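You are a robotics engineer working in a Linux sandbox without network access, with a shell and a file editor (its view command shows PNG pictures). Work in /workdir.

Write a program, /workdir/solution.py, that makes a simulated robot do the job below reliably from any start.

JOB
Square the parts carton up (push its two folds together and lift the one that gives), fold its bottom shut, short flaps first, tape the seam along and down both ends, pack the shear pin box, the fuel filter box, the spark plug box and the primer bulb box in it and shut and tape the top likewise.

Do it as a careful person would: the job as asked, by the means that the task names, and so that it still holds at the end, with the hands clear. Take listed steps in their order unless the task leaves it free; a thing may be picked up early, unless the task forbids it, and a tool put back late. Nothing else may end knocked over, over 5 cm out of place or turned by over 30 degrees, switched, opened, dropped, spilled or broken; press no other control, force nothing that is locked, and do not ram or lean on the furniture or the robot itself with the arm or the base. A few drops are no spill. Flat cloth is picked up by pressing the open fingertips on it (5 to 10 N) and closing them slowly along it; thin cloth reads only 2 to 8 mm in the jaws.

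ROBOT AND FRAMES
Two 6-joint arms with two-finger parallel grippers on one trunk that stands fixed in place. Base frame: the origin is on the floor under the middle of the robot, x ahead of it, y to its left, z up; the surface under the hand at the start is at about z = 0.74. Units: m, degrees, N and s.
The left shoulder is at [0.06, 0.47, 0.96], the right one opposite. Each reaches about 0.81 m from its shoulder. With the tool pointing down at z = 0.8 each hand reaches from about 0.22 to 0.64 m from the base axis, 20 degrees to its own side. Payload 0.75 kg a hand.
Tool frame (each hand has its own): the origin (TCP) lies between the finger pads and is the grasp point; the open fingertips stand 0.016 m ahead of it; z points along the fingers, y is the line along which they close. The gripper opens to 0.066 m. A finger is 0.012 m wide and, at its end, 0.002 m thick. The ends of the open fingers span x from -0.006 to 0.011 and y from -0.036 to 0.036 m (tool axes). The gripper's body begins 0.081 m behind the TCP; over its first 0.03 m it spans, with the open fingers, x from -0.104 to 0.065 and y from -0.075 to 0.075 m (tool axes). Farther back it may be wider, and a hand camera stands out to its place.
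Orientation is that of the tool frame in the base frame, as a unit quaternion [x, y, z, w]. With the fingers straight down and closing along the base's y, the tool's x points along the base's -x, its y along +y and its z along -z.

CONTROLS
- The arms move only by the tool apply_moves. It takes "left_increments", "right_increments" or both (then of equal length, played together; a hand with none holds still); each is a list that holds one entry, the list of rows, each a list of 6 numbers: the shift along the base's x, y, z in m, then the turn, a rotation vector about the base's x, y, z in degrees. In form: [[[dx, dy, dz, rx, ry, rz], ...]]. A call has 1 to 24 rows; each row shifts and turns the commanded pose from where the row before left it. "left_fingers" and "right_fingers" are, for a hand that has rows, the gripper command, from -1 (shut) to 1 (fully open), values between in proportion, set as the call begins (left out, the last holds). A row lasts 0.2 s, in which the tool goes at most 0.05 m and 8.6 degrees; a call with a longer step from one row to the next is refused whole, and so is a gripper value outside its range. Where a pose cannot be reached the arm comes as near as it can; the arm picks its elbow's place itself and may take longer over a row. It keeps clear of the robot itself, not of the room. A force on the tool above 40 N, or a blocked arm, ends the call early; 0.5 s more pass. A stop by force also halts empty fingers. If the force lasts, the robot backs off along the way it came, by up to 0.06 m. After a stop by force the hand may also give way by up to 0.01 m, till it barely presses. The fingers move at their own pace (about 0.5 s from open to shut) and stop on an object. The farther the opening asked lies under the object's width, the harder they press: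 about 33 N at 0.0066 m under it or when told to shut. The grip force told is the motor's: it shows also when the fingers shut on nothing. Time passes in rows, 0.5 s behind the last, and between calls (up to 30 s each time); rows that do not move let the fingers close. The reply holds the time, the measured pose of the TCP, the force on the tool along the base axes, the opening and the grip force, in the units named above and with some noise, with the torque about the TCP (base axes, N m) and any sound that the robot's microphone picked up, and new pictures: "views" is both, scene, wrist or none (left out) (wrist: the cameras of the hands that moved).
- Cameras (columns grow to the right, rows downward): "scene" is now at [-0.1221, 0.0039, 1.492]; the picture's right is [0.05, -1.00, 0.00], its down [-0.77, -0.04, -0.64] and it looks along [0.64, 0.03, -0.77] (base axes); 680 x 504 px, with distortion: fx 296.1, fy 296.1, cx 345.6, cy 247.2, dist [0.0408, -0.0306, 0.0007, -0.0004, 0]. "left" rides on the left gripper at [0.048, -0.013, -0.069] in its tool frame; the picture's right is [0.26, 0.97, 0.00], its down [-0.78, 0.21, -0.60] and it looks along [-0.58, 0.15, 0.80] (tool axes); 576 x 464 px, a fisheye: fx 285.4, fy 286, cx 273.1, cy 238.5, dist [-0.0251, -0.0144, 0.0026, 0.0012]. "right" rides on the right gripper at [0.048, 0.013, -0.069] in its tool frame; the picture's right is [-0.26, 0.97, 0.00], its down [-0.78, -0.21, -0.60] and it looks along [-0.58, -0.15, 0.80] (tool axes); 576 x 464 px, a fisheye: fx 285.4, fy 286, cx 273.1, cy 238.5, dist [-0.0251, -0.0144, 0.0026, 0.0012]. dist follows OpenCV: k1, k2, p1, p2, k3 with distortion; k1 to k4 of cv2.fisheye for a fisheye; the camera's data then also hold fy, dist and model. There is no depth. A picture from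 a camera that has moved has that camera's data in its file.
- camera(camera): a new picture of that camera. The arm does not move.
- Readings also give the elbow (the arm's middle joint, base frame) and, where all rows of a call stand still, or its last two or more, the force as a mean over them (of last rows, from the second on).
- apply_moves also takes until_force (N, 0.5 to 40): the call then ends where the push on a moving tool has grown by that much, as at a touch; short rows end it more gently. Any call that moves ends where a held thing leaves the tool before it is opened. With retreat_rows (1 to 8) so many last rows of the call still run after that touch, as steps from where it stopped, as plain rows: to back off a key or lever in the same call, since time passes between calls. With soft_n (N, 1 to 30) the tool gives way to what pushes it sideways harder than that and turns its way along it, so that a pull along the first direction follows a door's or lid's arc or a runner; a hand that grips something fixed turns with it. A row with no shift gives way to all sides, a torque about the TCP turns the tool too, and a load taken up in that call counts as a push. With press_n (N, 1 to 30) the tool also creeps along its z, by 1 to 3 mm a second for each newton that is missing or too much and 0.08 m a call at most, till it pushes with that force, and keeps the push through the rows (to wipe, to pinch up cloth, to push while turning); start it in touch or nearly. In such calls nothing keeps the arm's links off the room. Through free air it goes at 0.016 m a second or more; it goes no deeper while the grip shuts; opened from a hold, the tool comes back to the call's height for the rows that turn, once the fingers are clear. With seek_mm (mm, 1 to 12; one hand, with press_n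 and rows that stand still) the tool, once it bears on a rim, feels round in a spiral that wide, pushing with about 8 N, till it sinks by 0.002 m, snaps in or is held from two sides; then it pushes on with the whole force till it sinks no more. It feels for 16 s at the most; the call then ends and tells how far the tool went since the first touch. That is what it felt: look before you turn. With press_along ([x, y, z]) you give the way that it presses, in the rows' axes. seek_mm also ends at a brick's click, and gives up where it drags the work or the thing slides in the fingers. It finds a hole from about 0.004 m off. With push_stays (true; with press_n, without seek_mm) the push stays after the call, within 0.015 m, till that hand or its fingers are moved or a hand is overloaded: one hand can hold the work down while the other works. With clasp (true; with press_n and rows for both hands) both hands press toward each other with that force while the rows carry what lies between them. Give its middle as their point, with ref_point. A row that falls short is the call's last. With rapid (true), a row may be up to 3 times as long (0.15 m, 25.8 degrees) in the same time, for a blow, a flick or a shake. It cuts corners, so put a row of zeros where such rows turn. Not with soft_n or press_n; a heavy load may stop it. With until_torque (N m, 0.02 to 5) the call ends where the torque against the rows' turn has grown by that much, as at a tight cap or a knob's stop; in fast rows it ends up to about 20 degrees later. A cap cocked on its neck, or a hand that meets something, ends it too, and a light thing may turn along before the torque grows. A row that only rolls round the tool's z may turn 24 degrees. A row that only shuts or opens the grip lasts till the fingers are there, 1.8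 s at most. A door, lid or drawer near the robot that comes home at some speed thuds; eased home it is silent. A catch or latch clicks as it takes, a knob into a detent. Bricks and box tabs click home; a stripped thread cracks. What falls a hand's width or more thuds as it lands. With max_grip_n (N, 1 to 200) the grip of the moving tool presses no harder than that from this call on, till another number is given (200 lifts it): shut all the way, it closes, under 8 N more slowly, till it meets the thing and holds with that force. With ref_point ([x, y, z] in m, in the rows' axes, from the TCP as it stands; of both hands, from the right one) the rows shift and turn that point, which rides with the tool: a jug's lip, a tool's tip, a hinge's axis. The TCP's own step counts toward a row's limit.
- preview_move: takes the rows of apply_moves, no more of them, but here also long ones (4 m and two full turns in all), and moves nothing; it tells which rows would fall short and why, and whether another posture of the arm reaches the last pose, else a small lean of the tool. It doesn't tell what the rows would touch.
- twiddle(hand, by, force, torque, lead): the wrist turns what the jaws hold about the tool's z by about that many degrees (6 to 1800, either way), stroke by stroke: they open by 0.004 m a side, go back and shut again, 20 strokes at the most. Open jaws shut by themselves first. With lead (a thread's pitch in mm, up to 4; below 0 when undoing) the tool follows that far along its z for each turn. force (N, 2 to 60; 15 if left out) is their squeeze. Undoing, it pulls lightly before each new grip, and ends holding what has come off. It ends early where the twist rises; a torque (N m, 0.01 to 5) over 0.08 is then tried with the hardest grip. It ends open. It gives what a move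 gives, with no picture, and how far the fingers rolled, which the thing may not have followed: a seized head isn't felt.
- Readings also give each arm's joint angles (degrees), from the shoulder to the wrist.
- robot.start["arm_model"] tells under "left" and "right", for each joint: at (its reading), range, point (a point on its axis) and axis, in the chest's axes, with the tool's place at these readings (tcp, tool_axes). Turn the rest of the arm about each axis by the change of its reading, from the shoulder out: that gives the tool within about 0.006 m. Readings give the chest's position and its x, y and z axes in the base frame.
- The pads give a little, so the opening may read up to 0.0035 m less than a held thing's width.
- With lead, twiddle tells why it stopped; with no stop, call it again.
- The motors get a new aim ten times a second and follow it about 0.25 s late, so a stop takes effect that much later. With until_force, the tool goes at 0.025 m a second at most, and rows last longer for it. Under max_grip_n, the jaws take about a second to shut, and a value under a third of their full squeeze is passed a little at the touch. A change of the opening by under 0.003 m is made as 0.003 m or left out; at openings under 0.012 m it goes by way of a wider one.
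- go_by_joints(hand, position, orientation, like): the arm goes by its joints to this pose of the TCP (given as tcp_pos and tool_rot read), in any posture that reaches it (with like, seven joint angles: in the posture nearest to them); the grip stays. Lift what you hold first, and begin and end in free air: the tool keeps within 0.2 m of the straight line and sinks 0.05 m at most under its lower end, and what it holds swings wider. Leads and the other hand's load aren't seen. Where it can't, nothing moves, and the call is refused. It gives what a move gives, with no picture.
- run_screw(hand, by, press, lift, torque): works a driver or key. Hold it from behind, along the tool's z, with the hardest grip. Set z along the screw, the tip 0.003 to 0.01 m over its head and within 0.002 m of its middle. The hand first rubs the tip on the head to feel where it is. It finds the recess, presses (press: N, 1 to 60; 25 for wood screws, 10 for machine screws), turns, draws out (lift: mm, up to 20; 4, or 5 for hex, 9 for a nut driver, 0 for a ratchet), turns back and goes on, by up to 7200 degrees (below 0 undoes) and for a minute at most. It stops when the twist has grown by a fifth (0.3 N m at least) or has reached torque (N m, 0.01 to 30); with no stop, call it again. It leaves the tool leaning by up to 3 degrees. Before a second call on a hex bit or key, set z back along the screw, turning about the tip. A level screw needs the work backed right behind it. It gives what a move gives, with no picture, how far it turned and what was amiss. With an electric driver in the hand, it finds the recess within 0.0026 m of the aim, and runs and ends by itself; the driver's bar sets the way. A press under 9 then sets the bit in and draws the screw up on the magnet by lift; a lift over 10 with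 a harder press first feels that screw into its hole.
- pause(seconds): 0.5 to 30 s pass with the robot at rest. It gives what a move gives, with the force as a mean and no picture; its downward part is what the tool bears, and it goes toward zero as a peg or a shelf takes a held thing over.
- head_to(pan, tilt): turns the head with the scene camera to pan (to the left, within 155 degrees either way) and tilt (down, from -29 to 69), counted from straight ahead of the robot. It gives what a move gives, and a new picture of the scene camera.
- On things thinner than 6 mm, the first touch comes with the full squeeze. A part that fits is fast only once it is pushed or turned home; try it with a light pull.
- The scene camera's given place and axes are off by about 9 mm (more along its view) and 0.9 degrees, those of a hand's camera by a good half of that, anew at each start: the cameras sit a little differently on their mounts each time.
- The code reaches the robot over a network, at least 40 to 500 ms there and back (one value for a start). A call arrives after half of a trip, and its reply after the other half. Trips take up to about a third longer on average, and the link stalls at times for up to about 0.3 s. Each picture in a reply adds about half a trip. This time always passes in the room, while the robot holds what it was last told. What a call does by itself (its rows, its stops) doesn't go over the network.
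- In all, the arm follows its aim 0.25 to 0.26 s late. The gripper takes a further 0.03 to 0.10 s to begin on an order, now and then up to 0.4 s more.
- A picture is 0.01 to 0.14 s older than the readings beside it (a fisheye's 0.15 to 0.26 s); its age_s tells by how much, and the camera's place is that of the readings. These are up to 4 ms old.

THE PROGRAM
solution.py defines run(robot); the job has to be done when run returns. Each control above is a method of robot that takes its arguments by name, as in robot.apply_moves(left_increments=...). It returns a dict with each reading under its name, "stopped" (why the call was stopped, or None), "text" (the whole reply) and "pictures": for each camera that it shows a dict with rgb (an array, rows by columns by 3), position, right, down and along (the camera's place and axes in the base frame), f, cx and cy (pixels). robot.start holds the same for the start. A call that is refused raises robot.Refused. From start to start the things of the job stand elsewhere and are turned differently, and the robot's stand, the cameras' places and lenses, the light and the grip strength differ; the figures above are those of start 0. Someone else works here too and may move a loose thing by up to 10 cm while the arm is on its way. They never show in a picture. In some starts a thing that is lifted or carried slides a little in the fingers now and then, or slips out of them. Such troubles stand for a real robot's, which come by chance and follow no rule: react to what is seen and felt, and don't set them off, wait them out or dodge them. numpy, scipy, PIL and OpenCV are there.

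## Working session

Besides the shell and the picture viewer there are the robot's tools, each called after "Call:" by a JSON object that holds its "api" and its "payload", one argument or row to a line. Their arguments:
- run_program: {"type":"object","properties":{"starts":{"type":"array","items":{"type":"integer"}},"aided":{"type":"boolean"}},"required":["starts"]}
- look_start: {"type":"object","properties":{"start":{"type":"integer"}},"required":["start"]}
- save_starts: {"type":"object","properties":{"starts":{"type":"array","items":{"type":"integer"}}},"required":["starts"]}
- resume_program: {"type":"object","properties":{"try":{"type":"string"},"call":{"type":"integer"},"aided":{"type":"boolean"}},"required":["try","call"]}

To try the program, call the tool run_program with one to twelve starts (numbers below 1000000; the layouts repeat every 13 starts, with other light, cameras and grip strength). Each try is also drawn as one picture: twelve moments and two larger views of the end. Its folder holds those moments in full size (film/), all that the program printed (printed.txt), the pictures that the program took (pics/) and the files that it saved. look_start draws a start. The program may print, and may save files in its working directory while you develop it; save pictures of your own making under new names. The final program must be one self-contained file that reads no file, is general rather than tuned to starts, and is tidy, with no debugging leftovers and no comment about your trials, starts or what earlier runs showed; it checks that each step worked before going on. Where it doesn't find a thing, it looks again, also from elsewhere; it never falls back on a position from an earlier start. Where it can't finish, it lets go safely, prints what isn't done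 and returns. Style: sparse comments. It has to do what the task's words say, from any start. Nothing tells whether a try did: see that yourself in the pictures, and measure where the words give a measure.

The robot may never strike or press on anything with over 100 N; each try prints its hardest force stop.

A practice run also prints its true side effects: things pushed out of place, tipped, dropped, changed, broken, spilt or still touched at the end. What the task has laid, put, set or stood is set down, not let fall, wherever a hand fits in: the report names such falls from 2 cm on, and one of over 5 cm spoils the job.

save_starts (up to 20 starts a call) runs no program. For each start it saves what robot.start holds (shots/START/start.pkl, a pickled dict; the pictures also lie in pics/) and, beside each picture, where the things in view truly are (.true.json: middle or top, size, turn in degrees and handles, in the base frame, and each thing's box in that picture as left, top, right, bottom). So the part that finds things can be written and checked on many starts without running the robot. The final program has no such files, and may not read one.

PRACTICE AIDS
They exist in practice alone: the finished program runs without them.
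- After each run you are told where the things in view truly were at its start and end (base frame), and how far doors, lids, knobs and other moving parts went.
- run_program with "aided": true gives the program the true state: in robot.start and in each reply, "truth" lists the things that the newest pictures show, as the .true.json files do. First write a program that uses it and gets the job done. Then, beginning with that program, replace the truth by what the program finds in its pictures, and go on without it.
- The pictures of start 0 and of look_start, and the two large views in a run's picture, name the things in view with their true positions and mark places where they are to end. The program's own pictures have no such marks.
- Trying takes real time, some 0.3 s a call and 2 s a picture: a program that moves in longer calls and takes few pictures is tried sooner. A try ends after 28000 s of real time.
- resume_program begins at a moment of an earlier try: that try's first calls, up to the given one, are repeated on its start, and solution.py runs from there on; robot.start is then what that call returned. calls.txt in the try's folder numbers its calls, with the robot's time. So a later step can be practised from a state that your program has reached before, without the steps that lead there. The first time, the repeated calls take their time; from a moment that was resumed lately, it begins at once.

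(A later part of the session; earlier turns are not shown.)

```bash
cd /workdir; ls; wc -l dev/*.py; cat dev/cfg.json
```

```text
cfg.sh
dev
dry.py
last.sh
mos.py
pics
rep.sh
runs
sc.sh
scan1.py
scan2.py
scan3.py
shots
solution.py
start0
tmp
    75 dev/ba.py
    70 dev/bot.py
    18 dev/chk.py
    22 dev/chk2.py
   483 dev/core.py
     5 dev/data.py
    68 dev/dbg.py
    36 dev/design.py
   118 dev/drive.py
    70 dev/dry2.py
     9 dev/e1.py
    23 dev/e10.py
    27 dev/e11.py
    10 dev/e12.py
    24 dev/e13.py
    29 dev/e14.py
    20 dev/e15.py
    37 dev/e16.py
    32 dev/e17.py
    15 dev/e18.py
    48 dev/e19.py
    27 dev/e2.py
    57 dev/e20.py
    12 dev/e21.py
    50 dev/e22.py
     6 dev/e23.py
     8 dev/e3.py
    27 dev/e4.py
    19 dev/e5.py
    45 dev/e6.py
    10 dev/e7.py
    23 dev/e8.py
    39 dev/e9.py
     4 dev/ed.py
    22 dev/exp_cal.py
    33 dev/fit1.py
    25 dev/fit2.py
    14 dev/fit3.py
    27 dev/fit4.py
   293 dev/job.py
    82 dev/kin.py
   289 dev/plan.py
   418 dev/see.py
     8 dev/t1.py
    15 dev/t10.py
    13 dev/t11.py
    14 dev/t12.py
    16 dev/t13.py
     5 dev/t14.py
    14 dev/t15.py
    22 dev/t16.py
     6 dev/t17.py
    16 dev/t18.py
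    28 dev/t19.py
    23 dev/t2.py
    16 dev/t20.py
    10 dev/t21.py
    22 dev/t22.py
    14 dev/t23.py
    22 dev/t24.py
    10 dev/t25.py
    17 dev/t3.py
    15 dev/t4.py
    27 dev/t5.py
    13 dev/t6.py
     8 dev/t7.py
     3 dev/t8.py
    24 dev/t9.py
    16 dev/unfold.py
   564 dev/work.py
    29 dev/x1.py
  3759 total
{"snap":0,"run":"074","step":12,"stop":13,"pre":"exec(open(\"/workdir/dev/x1.py\").read())"}
```

```bash
cd /workdir; cat dev/core.py
```

```text
import cv2
import numpy as np
from scipy.optimize import least_squares
from scipy.spatial.transform import Rotation

# ---------------------------------------------------------------- geometry

X, Y, Z = np.eye(3)
HANDS = ('left', 'right')
SIDE = {'left': 1, 'right': -1}


class Failed(Exception):
    pass


class Stopped(Failed):
    pass


def vec(*v):
    return np.array(v, float)


def norm(v):
    return np.linalg.norm(v, axis=-1)


def unit(v):
    v = np.asarray(v, float)
    return v / norm(v)[..., None]


def skew(v):
    return np.cross(np.eye(3), np.asarray(v)[..., None, :])


def rot(axis, deg):
    return cv2.Rodrigues(axis * np.radians(deg))[0]


def turn(v):
    return rot(v, 1)


def turn_of(R):
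    return np.degrees(Rotation.from_matrix(R).as_rotvec())


def wrap(a, period=360):
    return (a + period / 2) % period - period / 2


def heading(v):
    return np.degrees(np.arctan2(v[1], v[0]))


def cosd(a):
    return np.cos(np.radians(a))


def sind(a):
    return np.sin(np.radians(a))


def frame(z, x):
    z = unit(z)
    x = unit(x - z * (x @ z))
    return np.column_stack([x, np.cross(z, x), z])


DOWN = frame(-Z, -X)


def aim(head, tilt=0, roll=0):
    """Tool tilted from straight down toward a heading, then rolled about its own axis."""
    return rot(Z, head) @ rot(Y, -tilt) @ DOWN @ rot(Z, roll)


# ---------------------------------------------------------------- arm model

UPPER, BEND, FORE, HAND = np.hypot(.3, .06), np.degrees(np.arctan2(.06, .3)), .3, .1997
LEVEL = frame(X, -Z)
LIMITS = np.array([[-175, 175], [-104, 70], [2, 178], [-175, 175], [-105, 126], [-175, 175.]])


def shoulder(hand):
    return vec(.06, .47 * SIDE[hand], .96)


def chain(hand, q):
    """Tool pose, and the axis and a point of every joint."""
    s, top = SIDE[hand], shoulder(hand)
    waist = rot(Z, -s * q[0])
    elbow = top + waist @ rot(Y, q[1] + BEND)[:, 2] * UPPER
    fore = waist @ rot(Y, q[1] + q[2] - 90)
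    wrist = elbow + fore[:, 0] * FORE
    rolled = fore @ rot(X, -s * q[3])
    R = rolled @ rot(Y, q[4]) @ rot(X, -s * q[5]) @ LEVEL
    axes = np.array([-s * Z, waist[:, 1], waist[:, 1], -s * fore[:, 0], rolled[:, 1], -s * R[:, 2]])
    return wrist + R[:, 2] * HAND, R, axes, np.array([top, top, elbow, wrist, wrist, wrist])


def forward(hand, q):
    return chain(hand, q)[:2]


def other_wrist(q):
    return q * (1, 1, 1, 1, -1, 1) + (0, 0, 0, 180, 0, 180)


def inverse(hand, p, R, near=None):
    """Joint angles nearest to `near` (wrist bent down without it), or None beyond the arm's length."""
    s, w = SIDE[hand], p - R[:, 2] * HAND - shoulder(hand)
    d = norm(w)
    if not .05 < d < UPPER + FORE - 1e-4:
        return None
    q1 = -s * heading(w)
    q2 = np.degrees(np.arctan2(np.hypot(w[0], w[1]), w[2])
                    - np.arccos((UPPER ** 2 + d * d - FORE ** 2) / (2 * UPPER * d))) - BEND
    q3 = 180 - np.degrees(np.arccos((UPPER ** 2 + FORE ** 2 - d * d) / (2 * UPPER * FORE))) + BEND
    M = (rot(Z, -s * q1) @ rot(Y, q2 + q3 - 90)).T @ R @ LEVEL.T
    q = vec(q1, q2, q3, -s * np.degrees(np.arctan2(M[1, 0], -M[2, 0])),
            np.degrees(np.arccos(np.clip(M[0, 0], -1, 1))), -s * np.degrees(np.arctan2(M[0, 1], M[0, 2])))
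    if near is None:
        return q
    return min((near + wrap(a - near) for a in (q, other_wrist(q))), key=lambda a: norm(a - near))


def margin(q):
    return -99 if q is None else min((q - LIMITS[:, 0]).min(), (LIMITS[:, 1] - q).min())


def weight_torques(hand, q):
    p, R, axes, at = chain(hand, q)
    top, elbow, wrist = at[1:4]
    masses = [(.8, top + .7 * (elbow - top), 1), (.35, elbow + .4 * (wrist - elbow), 2),
              (.4, elbow + .8 * (wrist - elbow), 3), (.25, wrist + .04 * R[:, 2], 4),
              (.55, wrist + R @ vec(-.01, 0, .1), 5)]
    return sum((axes * np.cross(c - at, -9.81 * m * Z)).sum(1) * (np.arange(6) <= last) for m, c, last in masses)


def trail(hand, q, way):
    """How far the soft joints rest from their command, given the way each last moved."""
    load = weight_torques(hand, q)
    sag = vec(0, .11, -.41, 0, .1, 0) + vec(0, .19, .133, .94, .5, 0) * load
    return sag - way * (vec(.17, .55, .3, .2, .2, .25) + vec(0, .078, 0, 0, 0, 0) * np.abs(load))


STIFFNESS = vec(2.75, 4.6, 4.0, 1.25, 1.4, .4)
FREE = np.zeros(6)


def wrench(force, lever):
    return np.r_[force, np.cross(lever, force)]


class Arm:
    offset = mount = bias = way = push = FREE
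    load = 0, np.zeros(3)

    def __init__(self, hand):
        self.hand = hand
        self.q = self.sent = None

    def command(self, q, way):
        p, R, axes, at = chain(self.hand, q)
        w = self.push + wrench(self.load[0] * Z, R @ self.load[1])
        give = (axes * (np.cross(p - at, w[:3]) + w[3:])).sum(1) / STIFFNESS
        return forward(self.hand, q - self.offset - trail(self.hand, q, way) + self.bias + give)


def reading(reply, hand):
    return (np.array(reply[hand + '_tcp_pos']), Rotation.from_quat(reply[hand + '_tool_rot']).as_matrix(),
            np.delete(reply[hand + '_joint angles'], 2))


def corrected(hand, p, R, q, offset):
    (p0, R0), (p1, R1) = forward(hand, q), forward(hand, q + offset)
    return p + p1 - p0, R1 @ R0.T @ R


class View:
    """A hand camera's picture with its calibrated place."""

    def __init__(self, hand, picture, reply):
        self.hand, self.rgb = hand, picture['rgb']
        self.f, self.c = vec(picture['f'], picture.get('fy', picture['f'])), vec(picture['cx'], picture['cy'])
        self.dist = np.array(picture['dist'], float)
        self.read = reading(reply, hand)
        self.width = reply[hand + '_gripper_width']
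        axes = np.column_stack([picture[k] for k in ('right', 'down', 'along')])
        p, R, _ = self.read
        self.seat = R.T @ (picture['position'] - p), R.T @ Rotation.from_matrix(axes).as_matrix()
        self.place(np.zeros(6), np.zeros(6))

    def place(self, offset, mount):
        p, R = self.tool = corrected(self.hand, *self.read, offset)
        self.p = p + R @ (self.seat[0] + mount[:3])
        self.R = R @ turn(mount[3:]) @ self.seat[1]
        return self

    def bend(self, t):
        return 1 + np.polyval(np.r_[self.dist[::-1], 0], t * t)

    def project(self, points):
        c = (points - self.p) @ self.R
        r = norm(c[..., :2]) + 1e-12
        t = np.minimum(np.arctan2(r, c[..., 2]), 1.5)
        return c[..., :2] * (t * self.bend(t) / r)[..., None] * self.f + self.c

    def bearing(self, pixels):
        m = (pixels - self.c) / self.f
        r = t = norm(m) + 1e-12
        for _ in range(6):
            t = r / self.bend(t)
        return np.concatenate([m * (np.sin(t) / r)[..., None], np.cos(t)[..., None]], -1)

    def on_level(self, pixels, z):
        ray = self.bearing(pixels) @ self.R.T
        return self.p + ray * ((z - self.p[2]) / ray[..., 2])[..., None]


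class Robot:
    """Moves the hands through true poses, making up for joint offsets, sag and friction."""

    def __init__(self, robot):
        self.api, self.reply, self.heard = robot, robot.start, []
        self.arm = {h: Arm(h) for h in HANDS}
        for h in HANDS:
            self.resync(h)

    def call(self, name, **args):
        self.reply = getattr(self.api, name)(**args)
        self.heard += [line for line in self.reply['text'].splitlines() if line.startswith('heard')]
        return self.reply

    def has_heard(self, sound):
        return any(sound in line for line in self.heard)

    def joints(self, hand):
        return reading(self.reply, hand)[2] + self.arm[hand].offset

    def pose(self, hand):
        return corrected(hand, *reading(self.reply, hand), self.arm[hand].offset)

    def goal(self, hand):
        return forward(hand, self.arm[hand].q)

    def width(self, hand):
        return self.reply[hand + '_gripper_width']

    def resync(self, hand):
        arm = self.arm[hand]
        arm.q, arm.way, arm.bias, arm.push = self.joints(hand), FREE, FREE, FREE
        arm.sent = arm.command(arm.q, 0)

    def anchor(self, hand, q):
        """Go by joints, which also makes the controller's aim known exactly."""
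        arm = self.arm[hand]
        arm.q, arm.way, arm.bias, arm.push = q, FREE, FREE, FREE
        p, R = arm.sent = arm.command(q, 0)
        self.call('go_by_joints', hand=hand, position=p.tolist(),
                  orientation=Rotation.from_matrix(R).as_quat().tolist(), like=np.insert(q, 2, 0).tolist())

    def play(self, tracks, fingers=None, hold=2, **extra):
        """Run joint tracks of equal length together."""
        aims = {}
        for h, track in tracks.items():
            arm, aims[h] = self.arm[h], []
            for stop in track:
                q, arm.push = stop[:6], stop[6:] if len(stop) > 6 else FREE
                arm.way = np.clip(arm.way + (q - arm.q) / .15, -1, 1)
                arm.q = q
                aims[h].append(arm.command(q, arm.way))
            aims[h] += aims[h][-1:] * (hold - 1) + [arm.command(arm.q, 0)] * (hold > 0)
        rows = {h: [] for h in tracks}
        for step in zip(*aims.values()):
            moves = {}
            for h, (p, R) in zip(aims, step):
                arm = self.arm[h]
                moves[h] = np.r_[p - arm.sent[0], turn_of(R @ arm.sent[1].T)]
                arm.sent = p, R
            n = 1 + int(max(max(norm(m[:3]) / .049, norm(m[3:]) / 8.5) for m in moves.values()))
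            for h in rows:
                rows[h] += [(moves[h] / n).tolist()] * n
        grips = {h + '_fingers': float(v) for h, v in (fingers or {}).items()}
        for i in range(0, len(rows[h]), 24):
            self.call('apply_moves', **{h + '_increments': [r[i:i + 24]] for h, r in rows.items()}, **grips, **extra)
            if self.reply['stopped']:
                for h in tracks:
                    self.resync(h)
                raise Stopped(self.reply['stopped'])

    def trace(self, paths, step=.02, spin=6):
        """Joint tracks along straight lines through each hand's poses, which may carry a push."""
        q, push = {h: self.arm[h].q for h in paths}, {h: self.arm[h].push for h in paths}
        tracks = {h: [] for h in paths}
        for poses in zip(*paths.values()):
            legs = {}
            for h, (p, R, *rest) in zip(paths, poses):
                p0, R0 = forward(h, q[h])
                legs[h] = p0, R0, p - p0, turn_of(R @ R0.T), (rest[0] if rest else FREE) - push[h]
            n = 1 + int(max(max(norm(d) / step, norm(w) / spin, norm(f[:3]) / 3)
                            for _, _, d, w, f in legs.values()) - 1e-6)
            for h, (p0, R0, d, w, f) in legs.items():
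                for t in np.arange(1, n + 1) / n:
                    q[h], push[h] = inverse(h, p0 + t * d, turn(t * w) @ R0, q[h]), push[h] + f / n
                    if margin(q[h]) < 0:
                        raise Failed(f'the {h} hand does not reach {np.round(p0 + t * d, 3)}')
                    tracks[h].append(np.r_[q[h], push[h]])
        return tracks

    def follow(self, paths, step=.02, spin=6, **extra):
        self.play(self.trace(paths, step, spin), **extra)

    def move(self, hand, p=None, R=None, push=FREE, grip=None, **extra):
        p0, R0 = self.goal(hand)
        pose = p0 if p is None else p, R0 if R is None else R, push
        self.follow({hand: [pose]}, fingers=None if grip is None else {hand: grip}, **extra)

    def shift(self, hand, by, **extra):
        self.move(hand, self.goal(hand)[0] + by, **extra)

    def between(self, start, goal):
        """Tracks that run straight in joint space."""
        n = 1 + int(max((np.abs(q - start[h]) / vec(4, 4, 5, 7, 7, 8)).max() for h, q in goal.items()))
        return {h: np.linspace(start[h], q, n + 1)[1:] for h, q in goal.items()}

    def settle(self, *hands, within=.001):
        """Trim the command till hands that hang free are where they should be."""
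        for _ in range(3):
            off = [h for h in hands if norm(self.pose(h)[0] - self.goal(h)[0]) > within]
            if not off:
                return
            for h in off:
                arm = self.arm[h]
                miss = inverse(h, *self.goal(h), arm.q) - inverse(h, *self.pose(h), arm.q)
                arm.way = np.clip(miss / .1, -1, 1)
                arm.bias = np.clip(arm.bias + .6 * miss, -3, 3)
            self.play({h: [self.arm[h].q] for h in off}, hold=3)

    def look(self, *hands):
        reply = self.call('pause', seconds=.5)
        return [View(h, self.api.camera(camera=h)['pictures'][h], reply).place(self.arm[h].offset, self.arm[h].mount)
                for h in hands]


# ---------------------------------------------------------------- calibration

SURVEY = [(.27, .45, 1.08, -10, -10, 0), (.26, .40, 1.08, 80, 55, 130), (.35, .16, 1.04, 80, 60, 100),
          (.40, .35, 1.12, 40, 55, -150), (.38, .15, 1.06, -30, -20, 20), (.30, .20, 1.12, 40, -10, 30),
          (.25, .29, 1.12, -10, 65, -150), (.32, .17, 1.03, -30, 60, 140), (.40, .17, 1.05, -20, -20, -110),
          (.40, .32, 1.06, 35, -20, 0)]


def survey_joints(hand, x, y, z, head, tilt, roll):
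    s = SIDE[hand]
    return inverse(hand, vec(x, s * y, z), aim(-s * head, tilt, -s * roll))


def survey(bot):
    views = []
    for k, stop in enumerate(SURVEY):
        targets = {h: survey_joints(h, *stop) for h in HANDS}
        if k == 0:
            for h in HANDS:
                p, R = bot.goal(h)
                bot.move(h, vec(p[0], p[1], 1.08), grip=1, step=.04, hold=0)
                bot.anchor(h, targets[h])
        else:
            bot.play(bot.between({h: bot.arm[h].q for h in HANDS}, targets))
        views += bot.look(*HANDS)
    return views


def clear_pixels(views):
    """Where pictures taken with open fingers show the room, not the fingers or the lens rim."""
    bright = np.array([cv2.GaussianBlur(v.rgb.max(2), (0, 0), 1) for v in views])
    level = np.median(bright, 0)
    return level > .5 * np.percentile(level, 80)


def feature_tracks(views, features, tolerance):
    parent = {}

    def root(a):
        while parent.setdefault(a, a) != a:
            parent[a] = a = parent[parent[a]]
        return a

    for i, (rays, marks) in enumerate(features):
        for j, (rays2, marks2) in enumerate(features[:i]):
            alike = marks @ marks2.T
            best = alike.argmax(1)
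            gap = 1 - np.partition(alike, -2, 1)[:, -2:]
            a = np.flatnonzero((alike.argmax(0)[best] == np.arange(len(best))) & (gap[:, 1] < .58 * gap[:, 0]))
            n = np.cross(unit(views[j].p - views[i].p), rays[a] @ views[i].R.T)
            a = a[np.abs((n * (rays2[best[a]] @ views[j].R.T)).sum(1)) < tolerance * np.maximum(norm(n), .2)]
            if tolerance > .02 and len(a) > 10:
                flat = [r[:, :2] / r[:, 2:] for r in (rays[a], rays2[best[a]])]
                keep = cv2.findEssentialMat(*flat, np.eye(3), cv2.RANSAC, .999, .005)[1]
                a = a[keep[:, 0] > 0] if keep is not None else a[:0]
            if len(a) > 8:
                for k in a:
                    first = root((i, k))
                    parent[first] = root((j, best[k]))
    groups = {}
    for a in list(parent):
        groups.setdefault(root(a), []).append(a)
    groups = [g for g in groups.values() if len(g) > 2 and len({i for i, _ in g}) == len(g)]
    seen = [(i, n, features[i][0][k]) for n, g in enumerate(groups) for i, k in g]
    if len(groups) < 60:
        raise Failed('the cameras show too little to calibrate the arms')
    return [np.array(column) for column in zip(*seen)]


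def adjust(views, state, cam, point, rays):
    """Bundle adjustment of joint offsets, camera mounts and a small slack of every view."""
    n, m = len(views), point.max() + 1
    sigma = np.r_[([3] * 6 + [.005] * 3 + [.5] * 3) * 2, ([.0005] * 3 + [.07] * 3) * n]

    def total(index, size, values):
        out = np.zeros((size,) + values.shape[1:])
        np.add.at(out, index, values)
        return out

    points = None
    for k in range(16):
        chain_rule = np.zeros((n, 6, len(state)))
        for i, v in enumerate(views):
            a, own = 12 * HANDS.index(v.hand), slice(24 + 6 * i, 30 + 6 * i)
            v.place(state[a:a + 6], state[a + 6:a + 12] + state[own])
            _, R, axes, at = chain(v.hand, v.read[2] + state[a:a + 6])
            chain_rule[i, :, a:a + 6] = np.radians(np.c_[np.cross(axes, v.p - at), axes].T)
            chain_rule[i, :, a + 6:a + 12] = chain_rule[i, :, own] = np.kron(np.diag([1, np.radians(1)]), R)
        eyes = np.array([v.p for v in views])[cam]
        r = np.einsum('nij,nj->ni', np.array([v.R for v in views])[cam], rays)
        if points is None:
            across = np.eye(3) - r[:, :, None] * r[:, None]
            points = np.linalg.solve(total(point, m, across) + 1e-9 * np.eye(3),
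                                     total(point, m, across @ eyes[..., None]))[..., 0]
        far = norm(points[point] - eyes)
        u = (points[point] - eyes) / far[:, None]
        miss = (u - r)[..., None]
        w = ((far > .1) / (1 + (norm(u - r) / max(.002, .04 * .65 ** k)) ** 2) / .002 ** 2)[:, None, None]
        by_point = (np.eye(3) - u[:, :, None] * u[:, None]) / far[:, None, None]
        by_cam = np.concatenate([-by_point, skew(r)], 2)
        wp, wc = w * by_point.transpose(0, 2, 1), w * by_cam.transpose(0, 2, 1)
        spread = np.linalg.inv(total(point, m, wp @ by_point) + 30 * np.eye(3))
        pull = total(point, m, wp @ miss)[..., 0]
        link = np.zeros((n, 6, m, 3))
        link[cam, :, point] = wc @ by_point
        eased = np.einsum('nimj,mjk->nimk', link, spread).reshape(6 * n, -1)
        link, J = link.reshape(6 * n, -1), chain_rule.reshape(6 * n, -1)
        H = -eased @ link.T
        for i, block in enumerate(total(cam, n, wc @ by_cam)):
            H[6 * i:6 * i + 6, 6 * i:6 * i + 6] += block
        g = total(cam, n, wc @ miss).ravel() - eased @ pull.ravel()
        step = -np.linalg.solve(J.T @ H @ J + np.diag(sigma ** -2), J.T @ g + state / sigma ** 2)
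        points = points - np.einsum('mij,mj->mi', spread, pull + (link.T @ J @ step).reshape(m, 3))
        state = state + step
    good = norm(u - r) < .004
    return state, points[np.bincount(point, good) > 2], good.mean()


def calibrate(views):
    """Joint offsets and camera mounts of both arms, and the points seen in the room."""
    sift = cv2.SIFT_create(1500, contrastThreshold=.02, enable_precise_upscale=True)
    clear = {h: clear_pixels([v for v in views if v.hand == h]) for h in HANDS}
    features = []
    for v in views:
        mask = cv2.erode(clear[v.hand].astype(np.uint8), np.ones((9, 9)))
        spots, marks = sift.detectAndCompute(cv2.cvtColor(v.rgb, cv2.COLOR_RGB2GRAY), mask)
        small = np.array([s.size < 12 for s in spots])
        features.append((v.bearing(np.array([s.pt for s in spots])[small]),
                         np.sqrt(marks / marks.sum(1, keepdims=True))[small]))
    state = np.zeros(24 + 6 * len(views))
    for tolerance in (.2, .007):
        state, points, share = adjust(views, state, *feature_tracks(views, features, tolerance))
    if share < .6:
        raise Failed('the pictures do not agree on the calibration of the arms')
    return state[:24].reshape(2, 2, 6), points
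```

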